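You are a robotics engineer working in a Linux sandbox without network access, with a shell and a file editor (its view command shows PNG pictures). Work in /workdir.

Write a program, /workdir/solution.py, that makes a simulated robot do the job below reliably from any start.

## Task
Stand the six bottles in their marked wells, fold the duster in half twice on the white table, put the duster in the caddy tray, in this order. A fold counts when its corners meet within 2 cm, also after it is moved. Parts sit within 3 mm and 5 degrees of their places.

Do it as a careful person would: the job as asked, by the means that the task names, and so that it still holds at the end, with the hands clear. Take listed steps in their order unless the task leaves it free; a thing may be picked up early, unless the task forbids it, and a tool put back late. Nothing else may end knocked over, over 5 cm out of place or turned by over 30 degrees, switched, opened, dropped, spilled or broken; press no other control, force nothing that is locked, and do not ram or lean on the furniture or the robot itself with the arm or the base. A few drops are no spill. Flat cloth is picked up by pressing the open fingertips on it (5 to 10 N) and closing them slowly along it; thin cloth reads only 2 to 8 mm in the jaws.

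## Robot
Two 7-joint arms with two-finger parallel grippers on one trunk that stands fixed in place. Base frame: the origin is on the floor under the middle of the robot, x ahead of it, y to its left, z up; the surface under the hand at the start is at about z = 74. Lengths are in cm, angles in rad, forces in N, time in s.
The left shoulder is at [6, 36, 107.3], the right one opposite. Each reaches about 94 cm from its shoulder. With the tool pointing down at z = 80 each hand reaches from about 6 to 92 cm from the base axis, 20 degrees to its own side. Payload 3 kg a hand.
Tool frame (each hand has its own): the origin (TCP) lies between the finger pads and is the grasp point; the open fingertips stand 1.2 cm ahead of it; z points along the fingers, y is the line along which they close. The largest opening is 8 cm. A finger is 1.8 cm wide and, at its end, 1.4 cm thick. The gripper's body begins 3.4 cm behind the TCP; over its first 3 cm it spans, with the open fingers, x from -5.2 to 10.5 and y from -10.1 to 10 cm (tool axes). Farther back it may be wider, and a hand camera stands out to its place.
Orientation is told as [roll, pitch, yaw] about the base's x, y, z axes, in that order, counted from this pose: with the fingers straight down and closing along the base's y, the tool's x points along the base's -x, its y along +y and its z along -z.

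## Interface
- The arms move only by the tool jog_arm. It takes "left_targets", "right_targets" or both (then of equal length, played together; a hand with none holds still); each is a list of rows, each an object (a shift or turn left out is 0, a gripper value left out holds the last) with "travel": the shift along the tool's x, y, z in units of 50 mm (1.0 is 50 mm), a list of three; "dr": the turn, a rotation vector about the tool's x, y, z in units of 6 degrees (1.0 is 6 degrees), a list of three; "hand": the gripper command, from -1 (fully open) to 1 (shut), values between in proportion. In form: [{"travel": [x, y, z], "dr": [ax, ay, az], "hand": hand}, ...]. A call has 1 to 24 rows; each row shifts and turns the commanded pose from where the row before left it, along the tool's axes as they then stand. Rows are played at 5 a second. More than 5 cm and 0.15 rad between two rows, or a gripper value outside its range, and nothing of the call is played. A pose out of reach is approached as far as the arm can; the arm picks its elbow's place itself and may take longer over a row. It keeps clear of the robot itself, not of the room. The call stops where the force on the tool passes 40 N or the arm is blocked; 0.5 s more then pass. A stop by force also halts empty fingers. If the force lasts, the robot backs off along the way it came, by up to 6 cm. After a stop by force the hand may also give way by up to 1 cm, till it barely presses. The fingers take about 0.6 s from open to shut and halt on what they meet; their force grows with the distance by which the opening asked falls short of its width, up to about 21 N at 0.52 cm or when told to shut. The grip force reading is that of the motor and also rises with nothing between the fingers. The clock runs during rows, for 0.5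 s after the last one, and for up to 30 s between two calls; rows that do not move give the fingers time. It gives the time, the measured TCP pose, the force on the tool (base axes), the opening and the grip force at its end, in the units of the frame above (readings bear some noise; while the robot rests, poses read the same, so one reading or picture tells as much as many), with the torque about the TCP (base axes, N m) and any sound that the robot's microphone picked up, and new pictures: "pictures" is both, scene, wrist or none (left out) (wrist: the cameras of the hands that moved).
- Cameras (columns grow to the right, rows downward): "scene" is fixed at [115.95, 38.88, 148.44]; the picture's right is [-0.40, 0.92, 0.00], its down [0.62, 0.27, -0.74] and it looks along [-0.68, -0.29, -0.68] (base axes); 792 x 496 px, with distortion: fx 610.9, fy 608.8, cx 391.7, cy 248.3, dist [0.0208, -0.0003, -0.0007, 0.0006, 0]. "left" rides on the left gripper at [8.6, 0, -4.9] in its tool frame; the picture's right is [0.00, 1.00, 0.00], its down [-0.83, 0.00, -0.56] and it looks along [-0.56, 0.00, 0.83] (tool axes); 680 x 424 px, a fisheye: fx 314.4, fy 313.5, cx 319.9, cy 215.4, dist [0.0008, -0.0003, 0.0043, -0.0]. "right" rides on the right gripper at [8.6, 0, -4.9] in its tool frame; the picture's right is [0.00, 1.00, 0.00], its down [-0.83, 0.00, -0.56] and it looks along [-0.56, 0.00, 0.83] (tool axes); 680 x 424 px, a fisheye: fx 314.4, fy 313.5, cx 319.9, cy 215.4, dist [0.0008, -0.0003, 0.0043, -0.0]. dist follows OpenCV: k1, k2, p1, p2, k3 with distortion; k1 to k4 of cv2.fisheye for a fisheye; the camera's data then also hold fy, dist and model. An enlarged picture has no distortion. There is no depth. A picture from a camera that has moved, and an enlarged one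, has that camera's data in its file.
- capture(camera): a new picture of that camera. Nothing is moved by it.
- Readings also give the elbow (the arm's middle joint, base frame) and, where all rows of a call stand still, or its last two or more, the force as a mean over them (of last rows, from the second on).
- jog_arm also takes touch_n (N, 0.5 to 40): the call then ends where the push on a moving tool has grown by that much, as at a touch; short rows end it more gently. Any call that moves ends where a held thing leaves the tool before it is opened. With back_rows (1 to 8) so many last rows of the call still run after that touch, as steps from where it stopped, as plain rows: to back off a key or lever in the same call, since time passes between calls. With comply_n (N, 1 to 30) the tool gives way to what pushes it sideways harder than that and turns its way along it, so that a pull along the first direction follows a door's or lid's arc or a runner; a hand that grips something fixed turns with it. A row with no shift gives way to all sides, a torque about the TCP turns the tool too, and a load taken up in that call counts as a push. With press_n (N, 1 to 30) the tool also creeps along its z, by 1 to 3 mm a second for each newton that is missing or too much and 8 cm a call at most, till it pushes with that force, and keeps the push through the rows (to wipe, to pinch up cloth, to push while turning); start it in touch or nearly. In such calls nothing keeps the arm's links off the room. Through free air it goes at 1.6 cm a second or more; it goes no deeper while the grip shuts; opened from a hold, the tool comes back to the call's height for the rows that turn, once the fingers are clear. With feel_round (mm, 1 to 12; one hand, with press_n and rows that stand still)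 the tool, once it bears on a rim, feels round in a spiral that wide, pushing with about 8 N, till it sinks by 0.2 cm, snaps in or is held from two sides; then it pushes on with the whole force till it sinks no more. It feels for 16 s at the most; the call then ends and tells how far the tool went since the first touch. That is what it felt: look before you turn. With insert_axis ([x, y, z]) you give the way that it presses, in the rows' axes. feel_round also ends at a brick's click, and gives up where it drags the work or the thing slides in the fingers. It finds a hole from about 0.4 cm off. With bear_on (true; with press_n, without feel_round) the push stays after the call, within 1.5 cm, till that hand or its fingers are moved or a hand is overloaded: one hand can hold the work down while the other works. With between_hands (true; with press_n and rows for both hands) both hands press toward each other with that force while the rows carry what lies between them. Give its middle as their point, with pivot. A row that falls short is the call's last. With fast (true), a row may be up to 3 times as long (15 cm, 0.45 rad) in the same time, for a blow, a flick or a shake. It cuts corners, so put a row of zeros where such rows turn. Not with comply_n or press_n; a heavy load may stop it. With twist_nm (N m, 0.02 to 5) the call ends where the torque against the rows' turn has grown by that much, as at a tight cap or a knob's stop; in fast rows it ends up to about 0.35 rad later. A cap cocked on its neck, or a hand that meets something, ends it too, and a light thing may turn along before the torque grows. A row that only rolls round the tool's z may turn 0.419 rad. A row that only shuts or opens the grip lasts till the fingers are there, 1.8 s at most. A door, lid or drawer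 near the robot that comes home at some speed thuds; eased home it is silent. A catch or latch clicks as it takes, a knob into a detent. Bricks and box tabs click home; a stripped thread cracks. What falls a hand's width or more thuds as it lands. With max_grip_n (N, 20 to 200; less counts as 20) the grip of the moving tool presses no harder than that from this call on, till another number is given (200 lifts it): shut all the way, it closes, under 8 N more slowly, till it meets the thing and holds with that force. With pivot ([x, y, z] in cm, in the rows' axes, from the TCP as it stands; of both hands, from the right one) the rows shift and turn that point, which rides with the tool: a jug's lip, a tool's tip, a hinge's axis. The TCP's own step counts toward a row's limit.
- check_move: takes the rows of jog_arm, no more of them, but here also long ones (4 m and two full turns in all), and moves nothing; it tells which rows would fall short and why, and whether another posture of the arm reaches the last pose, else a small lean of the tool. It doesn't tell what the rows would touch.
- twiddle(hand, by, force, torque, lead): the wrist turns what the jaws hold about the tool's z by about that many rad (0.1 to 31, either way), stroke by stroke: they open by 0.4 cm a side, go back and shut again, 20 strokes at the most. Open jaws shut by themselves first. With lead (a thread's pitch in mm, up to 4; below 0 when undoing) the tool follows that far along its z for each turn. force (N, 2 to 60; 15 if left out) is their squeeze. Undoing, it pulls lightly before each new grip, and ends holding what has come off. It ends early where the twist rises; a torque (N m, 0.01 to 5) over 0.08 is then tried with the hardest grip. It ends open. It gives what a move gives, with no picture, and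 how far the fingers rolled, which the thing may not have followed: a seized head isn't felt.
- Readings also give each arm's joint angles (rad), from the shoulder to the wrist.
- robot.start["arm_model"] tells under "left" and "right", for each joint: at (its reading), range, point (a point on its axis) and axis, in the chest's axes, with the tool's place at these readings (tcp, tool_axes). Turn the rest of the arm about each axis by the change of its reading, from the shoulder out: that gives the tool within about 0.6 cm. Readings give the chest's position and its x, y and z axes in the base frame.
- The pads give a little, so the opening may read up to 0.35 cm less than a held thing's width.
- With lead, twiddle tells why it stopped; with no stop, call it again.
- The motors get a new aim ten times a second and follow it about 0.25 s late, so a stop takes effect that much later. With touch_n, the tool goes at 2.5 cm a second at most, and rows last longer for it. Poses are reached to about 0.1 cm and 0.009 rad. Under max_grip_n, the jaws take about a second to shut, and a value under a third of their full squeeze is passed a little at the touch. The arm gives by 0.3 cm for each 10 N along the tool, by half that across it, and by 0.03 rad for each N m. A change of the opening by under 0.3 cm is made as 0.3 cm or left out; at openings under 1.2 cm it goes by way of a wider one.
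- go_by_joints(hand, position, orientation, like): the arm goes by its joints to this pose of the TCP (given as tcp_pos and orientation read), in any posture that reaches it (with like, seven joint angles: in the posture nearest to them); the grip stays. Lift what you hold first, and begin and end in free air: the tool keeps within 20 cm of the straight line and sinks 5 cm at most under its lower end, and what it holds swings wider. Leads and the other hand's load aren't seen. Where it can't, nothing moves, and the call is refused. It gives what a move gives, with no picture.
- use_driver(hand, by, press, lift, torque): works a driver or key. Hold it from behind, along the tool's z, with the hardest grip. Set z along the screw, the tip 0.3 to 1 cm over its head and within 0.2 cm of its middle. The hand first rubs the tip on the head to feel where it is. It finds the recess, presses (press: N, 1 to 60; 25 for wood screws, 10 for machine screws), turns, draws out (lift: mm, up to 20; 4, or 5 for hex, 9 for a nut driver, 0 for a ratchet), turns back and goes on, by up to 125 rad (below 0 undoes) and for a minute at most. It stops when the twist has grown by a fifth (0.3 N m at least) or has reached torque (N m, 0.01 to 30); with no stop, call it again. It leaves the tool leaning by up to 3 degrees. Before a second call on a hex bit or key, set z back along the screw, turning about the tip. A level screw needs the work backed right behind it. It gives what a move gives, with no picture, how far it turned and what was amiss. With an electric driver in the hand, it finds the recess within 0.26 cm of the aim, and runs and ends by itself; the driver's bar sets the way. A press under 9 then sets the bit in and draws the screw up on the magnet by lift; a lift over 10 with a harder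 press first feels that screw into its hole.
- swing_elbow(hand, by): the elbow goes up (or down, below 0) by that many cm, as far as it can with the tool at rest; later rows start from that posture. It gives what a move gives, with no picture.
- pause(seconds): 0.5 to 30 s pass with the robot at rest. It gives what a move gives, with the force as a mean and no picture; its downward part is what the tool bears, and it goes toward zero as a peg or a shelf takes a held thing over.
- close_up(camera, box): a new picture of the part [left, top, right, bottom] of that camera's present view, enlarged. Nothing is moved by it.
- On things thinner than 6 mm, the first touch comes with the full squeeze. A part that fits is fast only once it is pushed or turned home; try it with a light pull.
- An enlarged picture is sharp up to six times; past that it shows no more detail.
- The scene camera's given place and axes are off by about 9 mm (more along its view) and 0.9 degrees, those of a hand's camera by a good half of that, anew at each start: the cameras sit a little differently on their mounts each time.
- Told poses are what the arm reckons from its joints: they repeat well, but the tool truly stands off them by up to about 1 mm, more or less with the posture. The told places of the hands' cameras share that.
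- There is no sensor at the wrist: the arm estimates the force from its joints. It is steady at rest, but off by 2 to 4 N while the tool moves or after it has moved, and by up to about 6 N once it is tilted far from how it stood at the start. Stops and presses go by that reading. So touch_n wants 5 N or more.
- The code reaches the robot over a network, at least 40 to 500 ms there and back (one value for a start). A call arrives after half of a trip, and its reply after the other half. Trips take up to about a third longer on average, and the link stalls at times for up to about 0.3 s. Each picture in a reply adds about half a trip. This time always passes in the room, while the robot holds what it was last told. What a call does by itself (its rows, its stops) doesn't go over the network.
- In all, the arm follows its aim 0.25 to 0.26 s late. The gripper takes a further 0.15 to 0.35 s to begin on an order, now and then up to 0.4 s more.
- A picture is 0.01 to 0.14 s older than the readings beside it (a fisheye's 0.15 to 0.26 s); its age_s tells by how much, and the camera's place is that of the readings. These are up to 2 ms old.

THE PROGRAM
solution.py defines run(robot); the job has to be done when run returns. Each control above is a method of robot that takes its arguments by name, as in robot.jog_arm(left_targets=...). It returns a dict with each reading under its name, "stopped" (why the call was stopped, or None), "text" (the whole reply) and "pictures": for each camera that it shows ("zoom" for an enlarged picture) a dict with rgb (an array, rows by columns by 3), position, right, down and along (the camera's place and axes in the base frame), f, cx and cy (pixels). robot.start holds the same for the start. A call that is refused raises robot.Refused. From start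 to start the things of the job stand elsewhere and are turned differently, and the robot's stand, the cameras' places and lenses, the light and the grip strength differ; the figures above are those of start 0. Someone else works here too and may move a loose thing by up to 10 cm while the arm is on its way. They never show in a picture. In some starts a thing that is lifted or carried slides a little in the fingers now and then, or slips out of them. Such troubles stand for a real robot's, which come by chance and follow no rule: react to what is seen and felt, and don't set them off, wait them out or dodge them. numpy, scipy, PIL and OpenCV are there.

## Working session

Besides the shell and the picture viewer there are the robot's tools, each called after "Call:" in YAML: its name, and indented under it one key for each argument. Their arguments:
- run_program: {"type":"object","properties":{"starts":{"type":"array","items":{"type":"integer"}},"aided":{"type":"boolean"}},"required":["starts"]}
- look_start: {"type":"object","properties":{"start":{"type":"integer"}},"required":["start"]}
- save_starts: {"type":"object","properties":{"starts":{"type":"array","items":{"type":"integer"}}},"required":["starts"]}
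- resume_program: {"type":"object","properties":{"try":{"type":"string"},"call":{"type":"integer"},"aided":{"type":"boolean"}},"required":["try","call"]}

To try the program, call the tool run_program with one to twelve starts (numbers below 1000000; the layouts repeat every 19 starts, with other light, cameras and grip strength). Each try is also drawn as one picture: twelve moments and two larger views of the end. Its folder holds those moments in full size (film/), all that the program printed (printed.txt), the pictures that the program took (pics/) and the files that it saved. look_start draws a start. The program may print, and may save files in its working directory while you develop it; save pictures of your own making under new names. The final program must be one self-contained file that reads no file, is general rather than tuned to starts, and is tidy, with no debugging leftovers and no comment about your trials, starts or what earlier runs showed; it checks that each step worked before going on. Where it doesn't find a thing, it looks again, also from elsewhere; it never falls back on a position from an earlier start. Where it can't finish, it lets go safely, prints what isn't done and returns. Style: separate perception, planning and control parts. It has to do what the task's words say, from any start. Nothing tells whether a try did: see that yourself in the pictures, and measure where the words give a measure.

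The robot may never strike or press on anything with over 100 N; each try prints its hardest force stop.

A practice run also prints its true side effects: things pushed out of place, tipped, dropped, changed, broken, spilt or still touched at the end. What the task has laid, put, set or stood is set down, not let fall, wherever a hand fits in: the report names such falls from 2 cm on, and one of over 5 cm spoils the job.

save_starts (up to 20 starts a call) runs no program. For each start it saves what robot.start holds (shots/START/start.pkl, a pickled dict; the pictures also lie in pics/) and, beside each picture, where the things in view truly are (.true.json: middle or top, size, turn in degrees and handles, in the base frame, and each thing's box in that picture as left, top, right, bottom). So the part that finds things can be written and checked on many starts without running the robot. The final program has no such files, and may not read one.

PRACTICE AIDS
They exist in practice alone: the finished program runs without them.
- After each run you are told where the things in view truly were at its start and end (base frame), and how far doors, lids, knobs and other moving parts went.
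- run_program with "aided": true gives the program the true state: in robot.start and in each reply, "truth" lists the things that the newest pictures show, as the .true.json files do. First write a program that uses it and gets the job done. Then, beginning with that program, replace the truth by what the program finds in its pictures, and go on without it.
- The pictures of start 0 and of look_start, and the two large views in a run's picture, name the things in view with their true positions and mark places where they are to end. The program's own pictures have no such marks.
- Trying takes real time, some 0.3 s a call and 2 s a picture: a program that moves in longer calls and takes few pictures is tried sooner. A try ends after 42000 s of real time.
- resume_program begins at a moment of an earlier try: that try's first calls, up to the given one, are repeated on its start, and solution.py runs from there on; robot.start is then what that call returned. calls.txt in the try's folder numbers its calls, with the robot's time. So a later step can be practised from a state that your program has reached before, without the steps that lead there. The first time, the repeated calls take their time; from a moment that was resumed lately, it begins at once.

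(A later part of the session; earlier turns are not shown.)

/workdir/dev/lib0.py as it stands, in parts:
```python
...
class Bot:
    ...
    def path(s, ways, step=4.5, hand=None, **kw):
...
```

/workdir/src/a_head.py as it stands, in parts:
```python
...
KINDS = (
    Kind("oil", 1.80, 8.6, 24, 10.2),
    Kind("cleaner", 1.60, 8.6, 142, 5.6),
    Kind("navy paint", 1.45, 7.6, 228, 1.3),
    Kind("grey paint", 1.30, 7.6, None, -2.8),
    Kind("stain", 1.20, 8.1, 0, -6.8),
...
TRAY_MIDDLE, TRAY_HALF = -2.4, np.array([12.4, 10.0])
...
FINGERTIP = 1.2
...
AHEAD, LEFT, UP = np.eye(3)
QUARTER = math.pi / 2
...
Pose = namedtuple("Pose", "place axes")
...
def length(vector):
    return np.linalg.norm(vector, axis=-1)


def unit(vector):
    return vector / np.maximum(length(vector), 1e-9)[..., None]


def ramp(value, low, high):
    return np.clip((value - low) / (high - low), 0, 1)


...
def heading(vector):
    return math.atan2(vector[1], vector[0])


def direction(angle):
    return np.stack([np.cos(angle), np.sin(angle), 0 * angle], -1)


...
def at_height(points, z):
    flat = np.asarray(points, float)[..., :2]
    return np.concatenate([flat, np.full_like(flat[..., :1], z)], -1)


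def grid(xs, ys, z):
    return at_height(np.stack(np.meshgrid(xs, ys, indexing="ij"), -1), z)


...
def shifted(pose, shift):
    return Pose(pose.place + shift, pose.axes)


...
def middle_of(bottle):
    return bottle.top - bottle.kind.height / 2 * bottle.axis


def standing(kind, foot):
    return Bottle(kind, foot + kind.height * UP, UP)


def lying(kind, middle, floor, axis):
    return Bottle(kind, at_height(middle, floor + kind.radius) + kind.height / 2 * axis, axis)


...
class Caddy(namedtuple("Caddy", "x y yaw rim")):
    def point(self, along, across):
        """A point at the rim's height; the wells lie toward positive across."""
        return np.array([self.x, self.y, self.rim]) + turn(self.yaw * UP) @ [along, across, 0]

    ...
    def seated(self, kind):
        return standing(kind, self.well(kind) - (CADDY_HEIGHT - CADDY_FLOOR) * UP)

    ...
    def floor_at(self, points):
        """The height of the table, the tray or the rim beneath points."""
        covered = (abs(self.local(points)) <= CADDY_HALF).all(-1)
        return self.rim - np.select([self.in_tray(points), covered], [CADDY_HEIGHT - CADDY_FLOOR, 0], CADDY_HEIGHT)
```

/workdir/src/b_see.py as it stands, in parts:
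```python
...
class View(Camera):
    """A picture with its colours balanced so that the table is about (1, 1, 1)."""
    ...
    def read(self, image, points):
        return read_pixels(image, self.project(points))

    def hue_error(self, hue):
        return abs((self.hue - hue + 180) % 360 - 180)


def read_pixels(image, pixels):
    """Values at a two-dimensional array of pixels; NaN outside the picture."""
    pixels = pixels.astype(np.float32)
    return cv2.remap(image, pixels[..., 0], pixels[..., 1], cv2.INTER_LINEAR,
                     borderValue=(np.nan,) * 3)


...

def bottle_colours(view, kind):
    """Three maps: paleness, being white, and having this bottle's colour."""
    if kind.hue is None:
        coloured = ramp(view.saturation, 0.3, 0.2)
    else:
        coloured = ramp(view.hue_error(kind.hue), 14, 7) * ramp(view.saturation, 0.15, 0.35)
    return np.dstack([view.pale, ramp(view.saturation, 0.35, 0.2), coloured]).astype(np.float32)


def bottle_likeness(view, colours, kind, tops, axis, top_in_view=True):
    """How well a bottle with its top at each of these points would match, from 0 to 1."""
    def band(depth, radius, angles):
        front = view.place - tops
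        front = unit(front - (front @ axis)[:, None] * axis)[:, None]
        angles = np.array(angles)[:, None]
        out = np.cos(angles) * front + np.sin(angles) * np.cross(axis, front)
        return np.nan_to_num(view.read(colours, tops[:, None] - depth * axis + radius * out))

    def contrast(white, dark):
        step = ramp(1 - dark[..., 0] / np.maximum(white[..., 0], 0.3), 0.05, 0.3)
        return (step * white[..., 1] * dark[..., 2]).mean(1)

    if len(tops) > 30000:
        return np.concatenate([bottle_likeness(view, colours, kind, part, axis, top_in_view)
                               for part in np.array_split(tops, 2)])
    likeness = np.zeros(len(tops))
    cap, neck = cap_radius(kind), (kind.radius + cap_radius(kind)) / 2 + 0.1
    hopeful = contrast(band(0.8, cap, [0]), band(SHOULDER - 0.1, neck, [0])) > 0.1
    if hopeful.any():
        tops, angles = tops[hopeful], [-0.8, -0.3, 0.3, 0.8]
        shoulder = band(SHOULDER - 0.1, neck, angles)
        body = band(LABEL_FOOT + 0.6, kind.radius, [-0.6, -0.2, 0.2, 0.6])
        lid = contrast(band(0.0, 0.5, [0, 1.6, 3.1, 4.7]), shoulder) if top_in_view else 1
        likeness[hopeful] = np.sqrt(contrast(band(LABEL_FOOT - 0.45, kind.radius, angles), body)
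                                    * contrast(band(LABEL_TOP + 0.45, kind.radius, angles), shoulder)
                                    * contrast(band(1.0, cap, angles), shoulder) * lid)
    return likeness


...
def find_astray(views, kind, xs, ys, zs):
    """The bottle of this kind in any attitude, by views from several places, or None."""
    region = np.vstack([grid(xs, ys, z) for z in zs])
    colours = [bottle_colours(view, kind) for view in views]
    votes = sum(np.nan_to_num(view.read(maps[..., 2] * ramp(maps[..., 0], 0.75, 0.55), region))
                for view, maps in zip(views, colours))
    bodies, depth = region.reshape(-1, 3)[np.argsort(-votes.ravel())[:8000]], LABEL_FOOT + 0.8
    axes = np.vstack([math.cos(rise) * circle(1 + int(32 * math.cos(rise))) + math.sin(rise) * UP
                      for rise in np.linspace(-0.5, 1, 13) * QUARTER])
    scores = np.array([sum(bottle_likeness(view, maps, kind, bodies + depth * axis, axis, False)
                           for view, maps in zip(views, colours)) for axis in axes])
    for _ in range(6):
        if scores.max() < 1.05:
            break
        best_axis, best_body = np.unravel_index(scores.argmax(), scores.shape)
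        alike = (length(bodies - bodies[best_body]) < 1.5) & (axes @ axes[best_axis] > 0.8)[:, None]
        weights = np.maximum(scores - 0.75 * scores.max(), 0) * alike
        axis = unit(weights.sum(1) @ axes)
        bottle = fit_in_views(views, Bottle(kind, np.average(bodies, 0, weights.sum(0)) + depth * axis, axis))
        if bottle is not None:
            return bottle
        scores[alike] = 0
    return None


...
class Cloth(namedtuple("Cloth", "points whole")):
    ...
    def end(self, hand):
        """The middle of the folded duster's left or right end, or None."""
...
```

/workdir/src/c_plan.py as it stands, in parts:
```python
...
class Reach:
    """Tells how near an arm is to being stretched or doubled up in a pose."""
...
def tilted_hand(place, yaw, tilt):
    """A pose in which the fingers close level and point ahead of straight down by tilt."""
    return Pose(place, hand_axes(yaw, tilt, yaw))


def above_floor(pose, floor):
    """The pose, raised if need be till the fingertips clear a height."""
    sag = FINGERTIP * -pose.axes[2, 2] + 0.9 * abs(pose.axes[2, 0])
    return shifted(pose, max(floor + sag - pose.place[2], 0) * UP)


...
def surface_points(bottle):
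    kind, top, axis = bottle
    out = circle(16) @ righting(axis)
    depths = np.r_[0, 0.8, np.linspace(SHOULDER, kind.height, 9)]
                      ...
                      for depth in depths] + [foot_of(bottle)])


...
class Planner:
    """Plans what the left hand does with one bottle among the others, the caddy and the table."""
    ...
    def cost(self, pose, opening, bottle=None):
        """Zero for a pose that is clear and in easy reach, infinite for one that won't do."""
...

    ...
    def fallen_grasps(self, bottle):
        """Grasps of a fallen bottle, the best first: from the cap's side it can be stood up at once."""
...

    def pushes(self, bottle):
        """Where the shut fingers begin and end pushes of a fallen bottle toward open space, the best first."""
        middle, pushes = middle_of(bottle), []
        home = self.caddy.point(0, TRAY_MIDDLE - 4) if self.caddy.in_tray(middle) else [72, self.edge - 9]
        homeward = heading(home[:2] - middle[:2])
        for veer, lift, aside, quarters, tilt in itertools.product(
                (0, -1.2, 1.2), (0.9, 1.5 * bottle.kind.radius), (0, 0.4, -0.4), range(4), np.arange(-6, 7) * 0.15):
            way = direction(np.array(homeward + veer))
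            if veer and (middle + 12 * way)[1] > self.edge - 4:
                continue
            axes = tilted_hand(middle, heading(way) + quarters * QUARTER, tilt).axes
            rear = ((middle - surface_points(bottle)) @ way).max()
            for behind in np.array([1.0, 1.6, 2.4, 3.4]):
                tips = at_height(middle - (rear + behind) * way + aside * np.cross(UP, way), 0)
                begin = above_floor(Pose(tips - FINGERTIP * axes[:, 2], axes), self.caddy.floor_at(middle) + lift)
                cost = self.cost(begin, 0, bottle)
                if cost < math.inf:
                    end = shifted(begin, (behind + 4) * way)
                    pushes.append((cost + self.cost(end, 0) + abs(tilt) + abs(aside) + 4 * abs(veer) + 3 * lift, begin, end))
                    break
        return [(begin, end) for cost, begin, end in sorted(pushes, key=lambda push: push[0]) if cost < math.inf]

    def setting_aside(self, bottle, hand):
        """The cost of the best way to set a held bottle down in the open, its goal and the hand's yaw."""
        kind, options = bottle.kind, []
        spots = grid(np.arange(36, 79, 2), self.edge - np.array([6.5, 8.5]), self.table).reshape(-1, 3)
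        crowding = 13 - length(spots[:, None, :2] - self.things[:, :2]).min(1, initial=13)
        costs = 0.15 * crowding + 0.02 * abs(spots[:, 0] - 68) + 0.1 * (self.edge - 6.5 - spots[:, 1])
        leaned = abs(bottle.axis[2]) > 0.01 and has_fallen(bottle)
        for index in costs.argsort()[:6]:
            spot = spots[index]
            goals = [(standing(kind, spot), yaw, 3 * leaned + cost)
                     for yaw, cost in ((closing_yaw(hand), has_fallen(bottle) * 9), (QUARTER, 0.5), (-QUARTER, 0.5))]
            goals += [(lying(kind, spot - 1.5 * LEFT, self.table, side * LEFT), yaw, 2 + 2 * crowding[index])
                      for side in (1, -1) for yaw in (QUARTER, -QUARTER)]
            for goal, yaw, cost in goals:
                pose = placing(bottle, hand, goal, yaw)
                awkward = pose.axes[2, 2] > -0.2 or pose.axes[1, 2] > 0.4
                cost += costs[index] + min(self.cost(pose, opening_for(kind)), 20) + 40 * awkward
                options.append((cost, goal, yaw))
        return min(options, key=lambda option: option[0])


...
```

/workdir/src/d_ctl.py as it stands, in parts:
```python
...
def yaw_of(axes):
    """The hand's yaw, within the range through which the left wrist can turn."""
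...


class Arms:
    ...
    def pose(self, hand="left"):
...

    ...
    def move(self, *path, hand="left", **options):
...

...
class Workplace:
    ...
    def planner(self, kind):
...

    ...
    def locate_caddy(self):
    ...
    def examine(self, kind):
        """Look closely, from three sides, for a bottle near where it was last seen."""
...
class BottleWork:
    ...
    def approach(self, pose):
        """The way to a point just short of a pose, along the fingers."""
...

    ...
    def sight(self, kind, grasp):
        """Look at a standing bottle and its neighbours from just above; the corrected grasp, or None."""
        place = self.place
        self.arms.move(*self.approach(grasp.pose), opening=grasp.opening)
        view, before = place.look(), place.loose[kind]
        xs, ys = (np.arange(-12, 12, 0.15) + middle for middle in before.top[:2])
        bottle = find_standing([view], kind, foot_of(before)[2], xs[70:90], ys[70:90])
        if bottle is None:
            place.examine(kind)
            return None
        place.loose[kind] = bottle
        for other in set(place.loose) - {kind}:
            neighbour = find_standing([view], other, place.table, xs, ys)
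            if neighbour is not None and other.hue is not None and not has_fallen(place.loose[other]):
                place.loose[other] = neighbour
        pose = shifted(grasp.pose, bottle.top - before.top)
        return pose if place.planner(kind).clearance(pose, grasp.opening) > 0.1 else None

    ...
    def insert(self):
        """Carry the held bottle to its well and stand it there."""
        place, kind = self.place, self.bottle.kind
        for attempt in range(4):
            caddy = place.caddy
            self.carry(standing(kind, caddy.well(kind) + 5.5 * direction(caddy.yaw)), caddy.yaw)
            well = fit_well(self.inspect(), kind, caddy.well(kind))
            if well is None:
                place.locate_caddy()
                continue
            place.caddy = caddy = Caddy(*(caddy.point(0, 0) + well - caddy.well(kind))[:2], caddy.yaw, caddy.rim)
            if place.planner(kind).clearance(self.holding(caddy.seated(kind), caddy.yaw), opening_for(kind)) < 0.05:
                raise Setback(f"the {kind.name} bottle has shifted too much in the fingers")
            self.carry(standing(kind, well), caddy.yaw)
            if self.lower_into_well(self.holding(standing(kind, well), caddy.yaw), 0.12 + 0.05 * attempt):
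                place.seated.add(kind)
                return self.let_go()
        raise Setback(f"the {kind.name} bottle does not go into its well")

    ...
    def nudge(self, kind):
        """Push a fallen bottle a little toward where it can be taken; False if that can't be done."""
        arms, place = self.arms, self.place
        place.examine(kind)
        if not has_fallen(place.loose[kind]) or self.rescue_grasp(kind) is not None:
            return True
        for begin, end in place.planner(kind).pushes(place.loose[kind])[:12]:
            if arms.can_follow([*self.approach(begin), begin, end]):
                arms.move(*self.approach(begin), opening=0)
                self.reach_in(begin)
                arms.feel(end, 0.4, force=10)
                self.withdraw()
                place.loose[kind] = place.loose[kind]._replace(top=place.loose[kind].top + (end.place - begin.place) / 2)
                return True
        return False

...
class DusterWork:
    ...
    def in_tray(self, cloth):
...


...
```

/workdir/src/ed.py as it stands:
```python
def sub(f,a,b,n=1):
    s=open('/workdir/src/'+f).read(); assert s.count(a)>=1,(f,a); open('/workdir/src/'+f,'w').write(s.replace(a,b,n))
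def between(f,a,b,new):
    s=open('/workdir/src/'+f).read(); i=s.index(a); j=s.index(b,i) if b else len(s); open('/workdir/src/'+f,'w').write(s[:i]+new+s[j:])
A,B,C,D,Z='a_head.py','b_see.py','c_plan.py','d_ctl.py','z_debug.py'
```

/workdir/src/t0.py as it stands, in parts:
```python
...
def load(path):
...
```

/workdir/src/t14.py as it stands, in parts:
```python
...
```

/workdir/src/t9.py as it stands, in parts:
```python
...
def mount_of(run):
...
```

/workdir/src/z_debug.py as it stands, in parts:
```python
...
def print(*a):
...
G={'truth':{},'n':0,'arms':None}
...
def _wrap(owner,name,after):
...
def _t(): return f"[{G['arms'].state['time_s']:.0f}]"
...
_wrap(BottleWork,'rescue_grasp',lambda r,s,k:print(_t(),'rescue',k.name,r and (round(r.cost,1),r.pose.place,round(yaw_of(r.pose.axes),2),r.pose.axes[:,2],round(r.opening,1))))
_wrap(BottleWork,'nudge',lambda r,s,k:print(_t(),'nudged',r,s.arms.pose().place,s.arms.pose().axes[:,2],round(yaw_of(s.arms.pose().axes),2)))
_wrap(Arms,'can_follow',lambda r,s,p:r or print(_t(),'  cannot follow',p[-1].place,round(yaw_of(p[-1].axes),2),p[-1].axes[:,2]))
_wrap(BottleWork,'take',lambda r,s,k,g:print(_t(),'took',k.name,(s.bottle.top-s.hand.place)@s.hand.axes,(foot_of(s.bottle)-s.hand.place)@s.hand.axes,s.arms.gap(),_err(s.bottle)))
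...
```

```bash
cd /workdir; cat dev/mos.py; python dev/mos.py 3 640 runs/039_start24/pics/0{27,29,32,51,54,57}_left.png; ls runs/039_start24/pics | tr '\n' ' '
```

```text
import sys,glob,cv2,numpy as np
# mos.py cols width files...
cols=int(sys.argv[1]); w=int(sys.argv[2]); fs=sys.argv[3:]; h=int(w*424/680)
ims=[]
for f in fs:
    im=cv2.imread(f); s=min(w/im.shape[1],h/im.shape[0]); im=cv2.resize(im,None,fx=s,fy=s,interpolation=cv2.INTER_AREA)
    o=np.zeros((h,w,3),np.uint8); o[:im.shape[0],:im.shape[1]]=im[:h,:w]; cv2.putText(o,f.split('/')[-1][:-4],(4,16),0,0.5,(0,0,255),1); ims.append(o)
ims+=[np.zeros_like(ims[0])]*(-len(ims)%cols)
cv2.imwrite('/workdir/tmp/a.png',np.vstack([np.hstack(ims[i:i+cols]) for i in range(0,len(ims),cols)]))
000_left.json 000_left.png 000_right.json 000_right.png 000_scene.json 000_scene.png 005_left.json 005_left.png 007_left.json 007_left.png 010_left.json 010_left.png 013_left.json 013_left.png 015_left.json 015_left.png 018_left.json 018_left.png 021_left.json 021_left.png 024_left.json 024_left.png 027_left.json 027_left.png 029_left.json 029_left.png 032_left.json 032_left.png 035_left.json 035_left.png 038_left.json 038_left.png 040_left.json 040_left.png 043_left.json 043_left.png 046_left.json 046_left.png 049_left.json 049_left.png 051_left.json 051_left.png 054_left.json 054_left.png 057_left.json 057_left.png 064_left.json 064_left.png 066_left.json 066_left.png 069_left.json 069_left.png 076_left.json 076_left.png 078_left.json 078_left.png 081_left.json 081_left.png 083_left.json 083_left.png 086_left.json 086_left.png 088_left.json 088_left.png 090_left.json 090_left.png 093_left.json 093_left.png 096_left.json 096_left.png 098_left.json 098_left.png 100_left.json 100_left.png 103_left.json 103_left.png 106_left.json 106_left.png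 108_left.json 108_left.png 110_left.json 110_left.png 113_left.json 113_left.png 115_left.json 115_left.png 118_left.json 118_left.png 120_left.json 120_left.png 122_left.json 122_left.png 125_left.json 125_left.png 127_left.json 127_left.png 129_left.json 129_left.png 132_left.json 132_left.png 134_left.json 134_left.png 136_left.json 136_left.png 139_left.json 139_left.png 141_left.json 141_left.png 144_left.json 144_left.png 146_left.json 146_left.png 148_left.json 148_left.png 150_left.json 150_left.png 153_left.json 153_left.png 155_left.json 155_left.png 157_left.json 157_left.png 159_left.json 159_left.png 162_left.json 162_left.png 164_left.json 164_left.png 166_left.json 166_left.png 168_left.json 168_left.png 171_left.json 171_left.png 173_left.json 173_left.png 175_left.json 175_left.png 177_left.json 177_left.png 183_left.json 183_left.png 185_left.json 185_left.png 187_left.json 187_left.png 192_left.json 192_left.png 194_left.json 194_left.png 196_left.json 196_left.png 198_left.json 198_left.png 204_left.json 204_left.png 206_left.json 206_left.png 208_left.json 208_left.png 212_left.json 212_left.png 215_left.json 215_left.png 217_left.json 217_left.png 219_left.json 219_left.png 
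```

View /workdir/tmp/a.png

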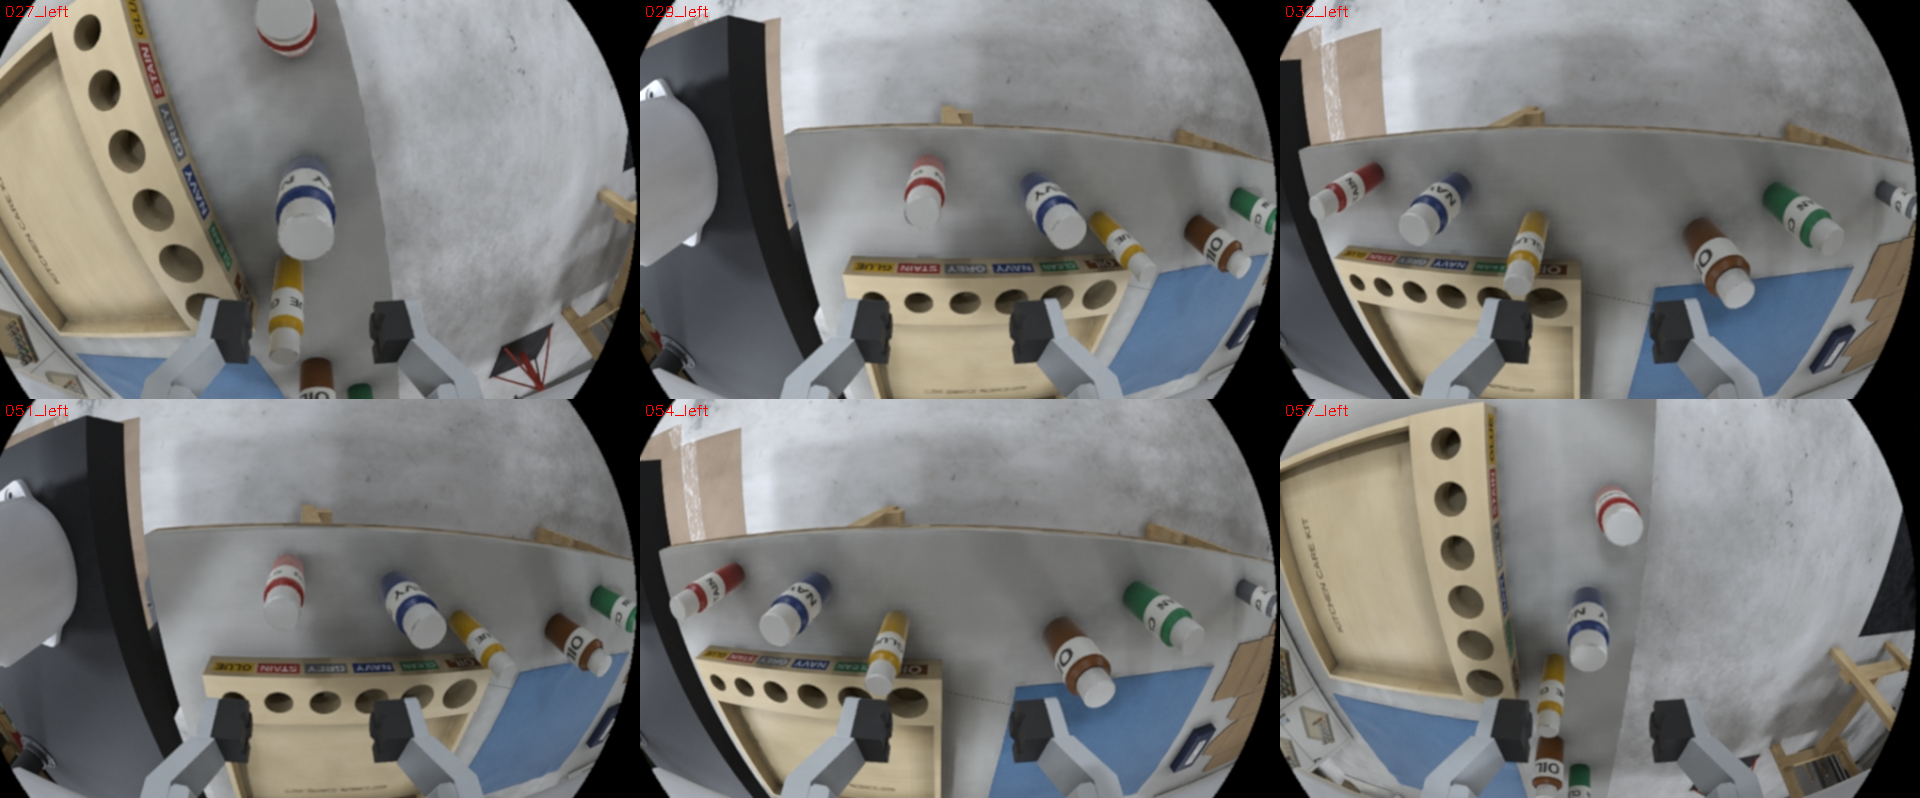

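```bash
cd /workdir/src; cat > t15.py <<'E'
from t9 import *
run='039_start24'; m=mount_of(run); k=KINDS[2]; b=standing(k,np.array([42.25,33.36,74.05]))
span=np.arange(-13,13,.3)
for ns in (('029','032','035'),('051','054','057'),('173','175','177'),('194','196','198'),('215','217','219')):
    views=[View(load(f'../runs/{run}/pics/{n}_left.png'),m) for n in ns]
    xs,ys,zs=42.26+span,33.37+span,74.06+np.arange(1,6,.35)
    region=np.vstack([grid(xs,ys,z) for z in zs]); colours=[bottle_colours(v,k) for v in views]
    votes=sum(np.nan_to_num(v.read(c[...,2]*ramp(c[...,0],.75,.55),region)) for v,c in zip(views,colours)).ravel()
    P=region.reshape(-1,3); d=length(P-(b.top-5.65*UP)); near=d<0.35
    print(ns,'votes near',votes[near].round(2),'8000th',np.sort(votes)[-8000].round(2),end=' ')
    r=find_astray(views,k,xs,ys,zs); print(r and (middle_of(r),r.axis))
E
python t15.py
```

```text
('029', '032', '035') votes near [0. 0. 0. 0. 0. 0. 0.] 8000th 0.0 (array([42.29, 33.35, 77.76]), array([ 0.01, -0.  ,  1.  ]))
('051', '054', '057') votes near [0. 0. 0. 0. 0. 0. 0.] 8000th 0.0 (array([42.3 , 33.37, 77.77]), array([ 0., -0.,  1.]))
('173', '175', '177') votes near [0. 0. 0. 0. 0. 0. 0.] 8000th 0.0 None
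('194', '196', '198') votes near [0. 0. 0. 0. 0. 0. 0.] 8000th 0.0 None
('215', '217', '219') votes near [0. 0. 0. 0. 0. 0. 0.] 8000th 0.0 None
```

```bash
cd /workdir/src; mkdir -p v3; cp a_head.py b_see.py c_plan.py d_ctl.py v3/; grep -n -v "^    \|held\|lowered\|took\|sight" ../runs/039_start30/log.txt | cut -c1-200 | head -60
cat > /tmp/e.py <<'E'
import sys; sys.path.insert(0,'/workdir/src')
from ed import *
between(B,'def bottle_colours','def bottle_likeness','''def bottle_colours(view, kind):
    """Four maps: paleness, being white, having this bottle's colour, and having a tint of it."""
    if kind.hue is None:
        coloured = tinted = ramp(view.saturation, 0.3, 0.2)
    else:
        hued = ramp(view.hue_error(kind.hue), 14, 7)
        coloured, tinted = (hued * ramp(view.saturation, low, 2.3 * low) for low in (0.15, 0.07))
    return np.dstack([view.pale, ramp(view.saturation, 0.35, 0.2), coloured, tinted]).astype(np.float32)


''')
sub(B,'borderValue=(np.nan,) * 3','borderValue=(np.nan,) * 4')
sub(B,'''    def contrast(white, dark):
        step = ramp(1 - dark[..., 0] / np.maximum(white[..., 0], 0.3), 0.05, 0.3)
        return (step * white[..., 1] * dark[..., 2]).mean(1)
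''','''    def contrast(white, dark, glossy=False):
        step = ramp(1 - dark[..., 0] / np.maximum(white[..., 0], 0.3), 0.05, 0.3)
        return (step * white[..., 1] * dark[..., 3 if glossy else 2]).mean(1)
''')
sub(B,'kind.radius, angles), body)','kind.radius, angles), body, True)')
sub(B,'''    votes = sum(np.nan_to_num(view.read(maps[..., 2] * ramp(maps[..., 0], 0.75, 0.55), region))
                for view, maps in zip(views, colours))
''','''    votes = 0
    for view, maps in zip(views, colours):
        body = maps[..., 2] * ramp(maps[..., 0], 0.75, 0.55)
        flank = region + kind.radius * unit(at_height(view.place - region, 0))
        votes += np.nan_to_num(np.fmax(view.read(body, region), view.read(body, flank)))
''')
E
python /tmp/e.py; sh build.sh z_debug.py; python t15.py; python t14.py | cut -c1-40; python t12.py
```

```text
1:[3] rest right [ 47.94 -37.97 111.96] [0.044, -0.428, -0.08, 2.384, -0.033, 1.183, -0.019]
2:[27] mount [-0.04  0.22 -0.36] [-0.64 -0.16  0.73] [39.65 -6.77 -0.   77.02] [39.5, -6.7, 75.5]
3:[40] survey edge 17.981596597129872 [0.447, 0.607, -0.267, 1.475, 0.176, 1.08, -1.424]
20:[119] DROP glue [35.96  4.41 76.72] [0.05 0.48 0.88] 10.5
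21:[119] SETBACK ('dropped 1',) [(array([36.16,  7.23, 89.52]), [1.185, -0.084, -0.443, 2.728, 1.121, 0.412, -0.281], 6.01), (array([ 48.  , -37.95, 111.97]), [0.042, -0.424, -0.08, 2.379, -0.035, 1.1
22:Setback: dropped 1
23:[124] rest left [ 49.96  33.93 106.09] [0.532, -0.349, -0.463, 2.433, -0.173, 1.028, 0.187]
24:[157] wells 2 [39.66 -6.72 -0.   77.02]
25:[157] survey edge 17.981596597130014 [1.442, -0.309, -0.932, 2.749, -0.155, 0.483, -0.92]
30:[157] rescue glue None
33:[189] DROP oil [56.81 10.98 74.02] [-0.19  0.44  0.88] 10.5
34:[189] SETBACK ('dropped 2',) [(array([55.89, 13.64, 89.59]), [1.161, 0.298, -0.752, 2.335, 1.283, 0.546, -0.712], 6.05), (array([ 47.99, -37.94, 111.97]), [0.042, -0.424, -0.079, 2.379, -0.035, 1.1
35:Setback: dropped 2
36:[193] rest left [ 50.06  34.03 105.98] [0.796, -0.41, -0.709, 2.428, -0.297, 1.047, 0.281]
37:[226] wells 2 [39.66 -6.72 -0.   77.02]
38:[226] survey edge 18.031596597130157 [2.658, 0.394, -2.021, 2.684, 0.869, 0.709, -1.644]
43:[260] rest left [ 50.02  34.   106.07] [0.243, -0.314, -0.188, 2.431, -0.068, 1.021, 0.098]
44:[260] rescue oil None
45:[260] rescue glue None
50:[292] rescue oil (np.float64(0.3), array([64.64, 14.39, 75.82]), -2.95, array([-0.29, -0.06, -0.96]), 5.0)
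51:[308] examined oil [63.17 14.11 75.82] [0.98 0.21 0.  ] err [ 0.17 -0.09  0.02] tilt 90
52:[308] rescue oil (np.float64(0.3), array([64.63, 14.42, 75.82]), -2.93, array([-0.29, -0.06, -0.96]), 5.0)
54:[340]   HIT [0.13 0.06 1.59]
55:[349] rest left [ 50.02  34.07 105.9 ] [0.035, -0.311, 0.009, 2.438, 0.007, 1.009, 0.031]
56:[349] set aside [68.   11.53 78.32] [0. 0. 1.]
57:[349] rescue glue None
62:[380] rescue glue None
66:[404]   HIT [ 0.1  -0.08  1.54]
67:[411] rest left [ 50.04  33.96 105.95] [0.105, -0.312, -0.058, 2.442, -0.012, 1.002, 0.058]
68:[411] set aside [68.   11.53 77.82] [0. 0. 1.]
69:[411] rescue glue None
74:[442] rescue glue None
75:[456] examined glue [ 47.75 -16.57  75.67] [-0.93 -0.36  0.  ] err [ 0.25 -0.17 -0.03] tilt 90
76:[456] rescue glue None
77:[486] nudged True [ 47.56 -16.45  83.82] [ 0.    0.01 -1.  ] -3.54
78:[486] rescue glue (np.float64(2.5), array([ 46.68, -14.23,  76.12]), -2.78, array([ 0.,  0., -1.]), 3.5)
79:[502] examined glue [ 41.81 -14.22  75.67] [-0.99 -0.13  0.  ] err [ 0.21 -0.22 -0.03] tilt 90
80:[502] rescue glue (np.float64(2.5), array([ 40.32, -14.42,  76.12]), 0.13, array([ 0.,  0., -1.]), 3.5)
81:[514]   HIT [-0.02 -0.    1.94]
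82:[514] SETBACK ('the hand met something on its way to a bottle',) [(array([ 40.3 , -14.42,  78.06]), [0.799, 0.653, 0.169, 1.962, -0.202, 0.543, 1.239], 3.51), (array([ 48.  , -37.99, 111.95]), [0.0
83:Setback: the hand met something on its way to a bottle
84:[520] rest left [ 49.86  34.1  105.8 ] [0.283, -0.316, -0.23, 2.436, -0.079, 1.021, 0.106]
85:[550] wells 5 [36.21 -2.85 -0.23 77.02]
86:[550] survey edge 17.9815965971303 [1.115, -0.227, -0.56, 2.745, 0.112, 0.487, -1.107]
88:[550] rescue glue None
89:[574] examined glue [ 41.79 -14.16  75.67] [-0.99 -0.13  0.  ] err [ 0.19 -0.16 -0.03] tilt 90
90:[574] rescue glue None
91:[604] nudged True [ 42.95 -14.54  83.97] [-0.12  0.08 -0.99] -3.77
92:[604] rescue glue (np.float64(2.5), array([ 41.27, -11.65,  76.12]), 0.13, array([ 0.,  0., -1.]), 3.5)
93:[621] examined glue [ 36.56 -10.99  75.67] [-1.    0.09  0.  ] err [ 0.16 -0.09 -0.03] tilt 90
94:[621] rescue glue (np.float64(2.5), array([ 39.05, -11.21,  76.12]), -0.09, array([ 0.,  0., -1.]), 3.5)
95:[633]   HIT [ 0.02 -0.08  1.94]
96:[633] SETBACK ('the hand met something on its way to a bottle',) [(array([ 39.07, -11.29,  78.06]), [1.288, 0.607, -0.304, 2.084, 0.367, 0.497, 0.621], 3.51), (array([ 48.  , -37.98, 111.95]), [0.0
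97:Setback: the hand met something on its way to a bottle
98:[639] rest left [ 50.01  34.05 106.05] [0.977, -0.485, -0.867, 2.416, -0.405, 1.093, 0.361]
99:[670] wells 5 [33.74  1.54 -0.45 77.02]
100:[670] survey edge 17.98159659713044 [2.573, 0.412, -2.04, 2.69, 0.862, 0.789, -1.955]
102:[692] rest left [ 50.02  33.98 105.97] [0.246, -0.318, -0.19, 2.438, -0.072, 1.011, 0.103]
103:[692] rescue glue None
104:[707] examined glue [ 36.59 -11.01  75.67] [-1.    0.08  0.  ] err [ 0.19 -0.01 -0.03] tilt 90
('029', '032', '035') votes near [0. 0. 0. 0. 0. 0. 0.] 8000th 0.0 (array([42.25, 33.34, 77.84]), array([ 0., -0.,  1.]))
('051', '054', '057') votes near [0. 0. 0. 0. 0. 0. 0.] 8000th 0.0 (array([42.26, 33.36, 77.84]), array([ 0., -0.,  1.]))
('173', '175', '177') votes near [0. 0. 0. 0. 0. 0. 0.] 8000th 0.0 (array([42.24, 33.35, 77.84]), array([-0., -0.,  1.]))
('194', '196', '198') votes near [0. 0. 0. 0. 0. 0. 0.] 8000th 0.0 (array([42.25, 33.36, 77.82]), array([0., 0., 1.]))
('215', '217', '219') votes near [0. 0. 0. 0. 0. 0. 0.] 8000th 0.0 (array([42.23, 33.38, 77.83]), array([0., 0., 1.]))
027 L 0.89 0.89 seen 0.94 body hue [[227
029 L 1.0 1.0 seen 0.97 body hue [[227. 
032 L 1.0 1.0 seen 1.0 body hue [[229. 2
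035 L 1.0 1.0 seen 0.98 body hue [[229. 
049 L 0.85 0.85 seen 0.92 body hue [[229
051 L 1.0 1.0 seen 0.95 body hue [[227. 
054 L 1.0 1.0 seen 1.0 body hue [[229. 2
057 L 1.0 1.0 seen 0.98 body hue [[228. 
037_start2034 [array([ 38.,  38., 101.]), array([ 57.,  38., 101.]), array([ 75.,  38., 101.]), array([ 25.,  16., 101.]), array([ 50.,  16., 101.])]
8.707698345184326 (array([34.54, 25.03, 75.44]), array([ 0.25,  0.97, -0.03])) (34.7, 25.0)
[34.58 25.13 75.45] [0.24 0.97 0.  ]
   oil (array([49.62, 13.85, 78.88]), array([-0.  , -0.03,  1.  ]))
   cleaner None
   navy paint (array([34.54, 25.03, 75.44]), array([ 0.25,  0.97, -0.03]))
   grey paint (array([36.51, 13.77, 78.37]), array([0.01, 0.02, 1.  ]))
   stain (array([32.55, 13.77, 78.61]), array([0., 0., 1.]))
   glue (array([28.7 , 13.84, 78.84]), array([ 0.01, -0.  ,  1.  ]))
Caddy(x=np.float64(39.37498373796375), y=np.float64(3.390070845492403), yaw=np.float64(0.0008830516794225006), rim=77)
037_start9513 [array([ 38.,  38., 102.]), array([ 57.,  38., 102.]), array([ 75.,  38., 102.]), array([ 25.,  16., 102.]), array([ 50.,  16., 102.])]
8.613090991973877 (array([90.31, 13.93, 75.52]), array([-0.28, -0.96,  0.01])) (90.3, 13.8)
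[90.51 13.98 75.6 ] [-0.29 -0.96  0.  ]
   oil (array([49.59, 13.9 , 78.85]), array([-0.  , -0.02,  1.  ]))
   cleaner (array([90.31, 13.93, 75.52]), array([-0.28, -0.96,  0.01]))
   navy paint None
   grey paint None
   stain (array([32.65, 13.87, 78.61]), array([ 0., -0.,  1.]))
   glue (array([28.64, 13.84, 78.87]), array([ 0.01, -0.01,  1.  ]))
Caddy(x=np.float64(39.5400077503779), y=np.float64(3.459368185486896), yaw=np.float64(0.007630222139299194), rim=77)
037_start19003 [array([ 38.,  44., 101.]), array([ 57.,  44., 101.]), array([ 75.,  44., 101.]), array([ 24.,  21., 101.]), array([ 49.,  21., 101.])]
10.77859377861023 (array([49.01, 23.32, 74.98]), array([-1. , -0.1,  0. ])) (49.1, 23.2)
[49.   23.26 75.05] [-1.   -0.07  0.  ]
   oil (array([48.59, 19.24, 78.84]), array([ 0.01, -0.02,  1.  ]))
   cleaner (array([44.04, 19.07, 78.85]), array([-0.01, -0.01,  1.  ]))
   navy paint None
   grey paint (array([35.63, 18.71, 78.38]), array([0.01, 0.02, 1.  ]))
   stain (array([31.62, 18.69, 78.6 ]), array([ 0.  , -0.01,  1.  ]))
   glue (array([49.01, 23.32, 74.98]), array([-1. , -0.1,  0. ]))
Caddy(x=np.float64(38.74454308002317), y=np.float64(8.392774690239643), yaw=np.float64(0.02889099130022573), rim=77)
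```

```bash
cd /workdir/src; cat x_restore.py; grep -n "" ../runs/039_start30/calls.txt | awk 'NR>0' | grep -E " (43[0-9]|44[0-9]|45[0-9])\.[0-9]" | cut -c1-160
cat > /tmp/e.py <<'E'
import sys; sys.path.insert(0,'/workdir/src')
from ed import *
between(C,'    def pushes(self, bottle):','    def setting_aside','''    def strokes(self, bottle):
        """Strokes that push or roll a fallen bottle toward open space: cost, start and shift."""
        middle, radius = middle_of(bottle), bottle.kind.radius
        home = self.caddy.point(0, TRAY_MIDDLE - 4) if self.caddy.in_tray(middle) else [72, self.edge - 9]
        homeward = heading(home[:2] - middle[:2])
        for veer, lift, aside, behind in itertools.product(
                (0, -1.2, 1.2), (0.9, 1.5 * radius), (0, 0.4, -0.4), (1.2, 1.8, 2.6, 3.4)):
            way = direction(homeward + veer)
            rear = ((middle - surface_points(bottle)) @ way).max()
            tips = middle - (rear + behind) * way + aside * np.cross(UP, way)
            if not veer or (middle + 12 * way)[1] < self.edge - 4:
                yield (4 * abs(veer) + lift + abs(aside) + 0.1 * behind,
                       at_height(tips, self.caddy.floor_at(middle) + lift), (behind + 4) * way)
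        across = unit(np.cross(UP, bottle.axis))
        across *= math.copysign(1, across @ direction(homeward))
        for behind in (0.7, 0.4, 0.1, -0.2):
            yield 4.5 - behind, middle - behind * across + (radius - 0.2) * UP, (1.6 + 2 * behind) * across

    def nudges(self, bottle):
        """The poses in which the shut fingers begin and end such strokes, the best first."""
        ways = itertools.product(self.strokes(bottle), range(4), np.arange(-6, 7) * 0.15)
        for (_, tips, shift), quarters, tilt in sorted(ways, key=lambda way: way[0][0] + abs(way[2])):
            axes = tilted_hand(tips, heading(shift) + quarters * QUARTER, tilt).axes
            begin = above_floor(Pose(tips - FINGERTIP * axes[:, 2], axes), tips[2])
            rolls = length(tips - middle_of(bottle)) < bottle.kind.radius + 0.3
            if (self.cost(begin, 0, None if rolls else bottle) < 3
                    and all(self.cost(shifted(begin, share * shift), 0) < 3 for share in np.linspace(0, 1, 8))):
                yield begin, shifted(begin, shift)

''')
sub(D,'for begin, end in place.planner(kind).pushes(place.loose[kind])[:12]:','for begin, end in itertools.islice(place.planner(kind).nudges(place.loose[kind]), 20):')
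sub(D,'''                place.loose[kind] = place.loose[kind]._replace(top=place.loose[kind].top + (end.place - begin.place) / 2)
''','''                place.locate_caddy()
''')
sub(D,'''            place.examine(kind)
            return None
        place.loose[kind] = bottle
''','''            place.examine(kind)
            bottle = place.loose[kind]
            if length(bottle.top - before.top) > 0.5:
                return None
            self.arms.move(*self.approach(grasp.pose))
        place.loose[kind] = bottle
''')
sub(Z,"print(_t(),'nudged',r,s.arms.pose().place,s.arms.pose().axes[:,2],round(yaw_of(s.arms.pose().axes),2))","print(_t(),'nudged',r,G.get('stroke'))")
sub(Z,"_wrap(Arms,'can_follow',","_wrap(Arms,'can_follow',lambda r,s,p:G.update(stroke=(p[-2].place,p[-1].place,round(yaw_of(p[-1].axes),2),p[-1].axes[:,2])))\n_wrap(Arms,'can_follow',")
E
python /tmp/e.py; sh build.sh z_debug.py
cat > t16.py <<'E'
from t9 import *
import pickle,time
start=pickle.load(open('../shots/11/start.pkl','rb')); reach=Reach(start,'left')
c=Caddy(39.5,-6.7,0,77); edge=18
def case(name,k,xy,yaw,floor,seated=KINDS):
    b=lying(k,np.array([*xy,0]),floor,direction(yaw)); P=Planner(reach,c,edge,[c.seated(o) for o in seated if o!=k]); t=time.time()
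    g=P.fallen_grasps(b); n=list(itertools.islice(P.nudges(b),2))
    print(name,k.name,'grasps',len(g),round(time.time()-t,1),[(a.place,e.place-a.place,round(yaw_of(a.axes),2),a.axes[:,2]) for a,e in n[:1]])
case('corner30',KINDS[5],(47.75,-16.57),math.atan2(-.36,-.93),74.6)
for k in (KINDS[0],KINDS[2],KINDS[5]):
    r=k.radius
    case('tray right wall',k,(39,-19.1+r),0,74.6)
    case('tray corner',k,(51.9-4.3,-19.1+r),0,74.6)
    case('tray bar',k,(39,0.9-r),0,74.6)
    case('tray bar, few',k,(39,0.9-r),0,74.6,KINDS[:2])
    case('tray near',k,(27.1+r,-10),1.57,74.6)
    case('lane',k,(42,6.6+r),0,74)
    case('lane, few',k,(42,6.6+r),0,74,KINDS[:1])
    case('far wall',k,(52.7+r,0),1.57,74)
    case('far',k,(88,8),1.57,74)
    case('far',k,(88,8),0,74)
E
python t16.py
```

```text
def restore(robot,run):
    import re
    txt=open(f'/workdir/runs/{run}/log.txt').read()
    m=re.search(r'mount \[(.*?)\] \[(.*?)\] \[(.*?)\]',txt); a,b,c=(np.array(g.split(),float) for g in m.groups())
    arms=Arms(robot); place=Workplace(arms)
    place.mount=np.r_[a,b/100]; place.caddy=Caddy(*c); place.table=c[3]-3
    place.edge=float(re.findall(r'survey edge (\S+)',txt)[-1])
    return arms,place
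178:178 430.1 s jog_arm
179:179 431.9 s jog_arm
180:180 433.4 s jog_arm
181:181 434.6 s jog_arm
182:182 438.9 s jog_arm
183:183 440.4 s jog_arm
184:184 441.8 s jog_arm
185:185 446.1 s jog_arm
186:186 447.5 s jog_arm
187:187 449.8 s jog_arm
188:188 451.2 s jog_arm
189:189 455.1 s jog_arm
190:190 456.5 s jog_arm
corner30 glue grasps 0 3.1 [(array([ 48.  , -17.22,  77.7 ]), array([-1.08,  2.8 ,  0.  ]), 1.94, array([ 0.,  0., -1.]))]
tray right wall oil grasps 0 2.7 [(array([ 38.59, -20.77,  78.5 ]), array([0.61, 5.16, 0.  ]), 1.45, array([ 0.,  0., -1.]))]
tray corner oil grasps 0 1.9 [(array([ 52.54, -19.86,  78.5 ]), array([-4.62,  2.39,  0.  ]), -3.62, array([ 0.,  0., -1.]))]
tray bar oil grasps 0 4.0 [(array([39.  , -0.55, 79.41]), array([ 0., -3.,  0.]), -1.57, array([-0.  ,  0.3 , -0.96]))]
tray bar, few oil grasps 0 2.6 [(array([38.69,  2.26, 78.62]), array([ 0.21, -5.2 ,  0.  ]), 0.04, array([ 0.15,  0.01, -0.99]))]
tray near oil grasps 0 3.0 [(array([25.47, -9.  , 78.5 ]), array([ 4.99, -1.46,  0.  ]), -0.28, array([ 0.,  0., -1.]))]
lane oil grasps 0 1.5 [(array([34.26,  8.77, 76.37]), array([7.4 , 0.15, 0.  ]), -1.55, array([ 0.01, -0.43, -0.9 ]))]
lane, few oil grasps 0 0.8 [(array([34.27,  8.25, 76.1 ]), array([7.4 , 0.15, 0.  ]), 1.59, array([ 0.,  0., -1.]))]
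far wall oil grasps 0 3.9 [(array([53.8,  0. , 78.6]), array([ 3., -0.,  0.]), -3.14, array([ 0.,  0., -1.]))]
far oil grasps 2 0.2 [(array([90.44,  7.85, 78.19]), array([-5.19,  0.32,  0.  ]), -3.2, array([ 0.68, -0.04, -0.73]))]
far oil grasps 25 0.3 [(array([87.48,  7.3 , 78.87]), array([0., 3., 0.]), -3.14, array([ 0.43, -0.  , -0.9 ]))]
tray right wall navy paint grasps 0 4.8 [(array([ 39.  , -18.35,  78.5 ]), array([0., 3., 0.]), 1.57, array([ 0.,  0., -1.]))]
tray corner navy paint grasps 0 2.8 [(array([ 47.6 , -18.35,  78.5 ]), array([0., 3., 0.]), 1.57, array([ 0.,  0., -1.]))]
tray bar navy paint grasps 0 3.8 [(array([39.  , -0.37, 78.77]), array([ 0., -3.,  0.]), -1.57, array([-0.  ,  0.43, -0.9 ]))]
tray bar, few navy paint grasps 0 3.7 [(array([38.82,  0.15, 78.62]), array([ 0., -3.,  0.]), 0.0, array([ 0.15,  0.  , -0.99]))]
tray near navy paint grasps 0 5.5 [(array([ 27.85, -10.  ,  78.5 ]), array([ 3., -0.,  0.]), -0.0, array([ 0.,  0., -1.]))]
lane navy paint grasps 0 1.1 [(array([36.34,  8.39, 76.37]), array([5.8 , 0.18, 0.  ]), -1.54, array([ 0.01, -0.43, -0.9 ]))]
lane, few navy paint grasps 0 1.1 [(array([36.34,  8.39, 76.37]), array([5.8 , 0.18, 0.  ]), -1.54, array([ 0.01, -0.43, -0.9 ]))]
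far wall navy paint grasps 0 4.0 [(array([53.97,  0.  , 78.17]), array([ 3., -0.,  0.]), -0.0, array([-0.43,  0.  , -0.9 ]))]
far navy paint grasps 3 0.2 [(array([90.06,  7.87, 77.67]), array([-5.19,  0.32,  0.  ]), -3.2, array([ 0.68, -0.04, -0.73]))]
far navy paint grasps 21 0.3 [(array([87.48,  7.3 , 78.17]), array([0., 3., 0.]), -3.14, array([ 0.43, -0.  , -0.9 ]))]
tray right wall glue grasps 0 4.7 [(array([ 39.  , -18.07,  78.  ]), array([0., 3., 0.]), 1.57, array([ 0.  , -0.56, -0.83]))]
tray corner glue grasps 0 3.3 [(array([ 47.6 , -18.07,  78.  ]), array([0., 3., 0.]), 1.57, array([ 0.  , -0.56, -0.83]))]
tray bar glue grasps 0 4.3 [(array([39.  , -0.13, 78.  ]), array([ 0., -3.,  0.]), -1.57, array([-0.  ,  0.56, -0.83]))]
tray bar, few glue grasps 0 4.1 [(array([39.  , -0.13, 78.  ]), array([ 0., -3.,  0.]), -1.57, array([-0.  ,  0.56, -0.83]))]
tray near glue grasps 0 6.0 [(array([ 28.13, -10.  ,  78.  ]), array([ 3., -0.,  0.]), -0.0, array([-0.56,  0.  , -0.83]))]
lane glue grasps 0 2.0 [(array([35.82,  8.29, 76.37]), array([5.79, 0.26, 0.  ]), -1.53, array([ 0.02, -0.43, -0.9 ]))]
lane, few glue grasps 0 2.0 [(array([35.82,  8.29, 76.37]), array([5.79, 0.26, 0.  ]), -1.53, array([ 0.02, -0.43, -0.9 ]))]
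far wall glue grasps 0 4.8 [(array([54.17, -0.  , 77.37]), array([ 1.8, -0. ,  0. ]), -3.14, array([-0.43,  0.  , -0.9 ]))]
far glue grasps 3 0.2 [(array([89.69,  7.89, 77.07]), array([-5.19,  0.32,  0.  ]), -3.2, array([ 0.68, -0.04, -0.73]))]
far glue grasps 31 0.3 [(array([87.48,  7.3 , 77.37]), array([0., 3., 0.]), -3.14, array([ 0.43, -0.  , -0.9 ]))]
```

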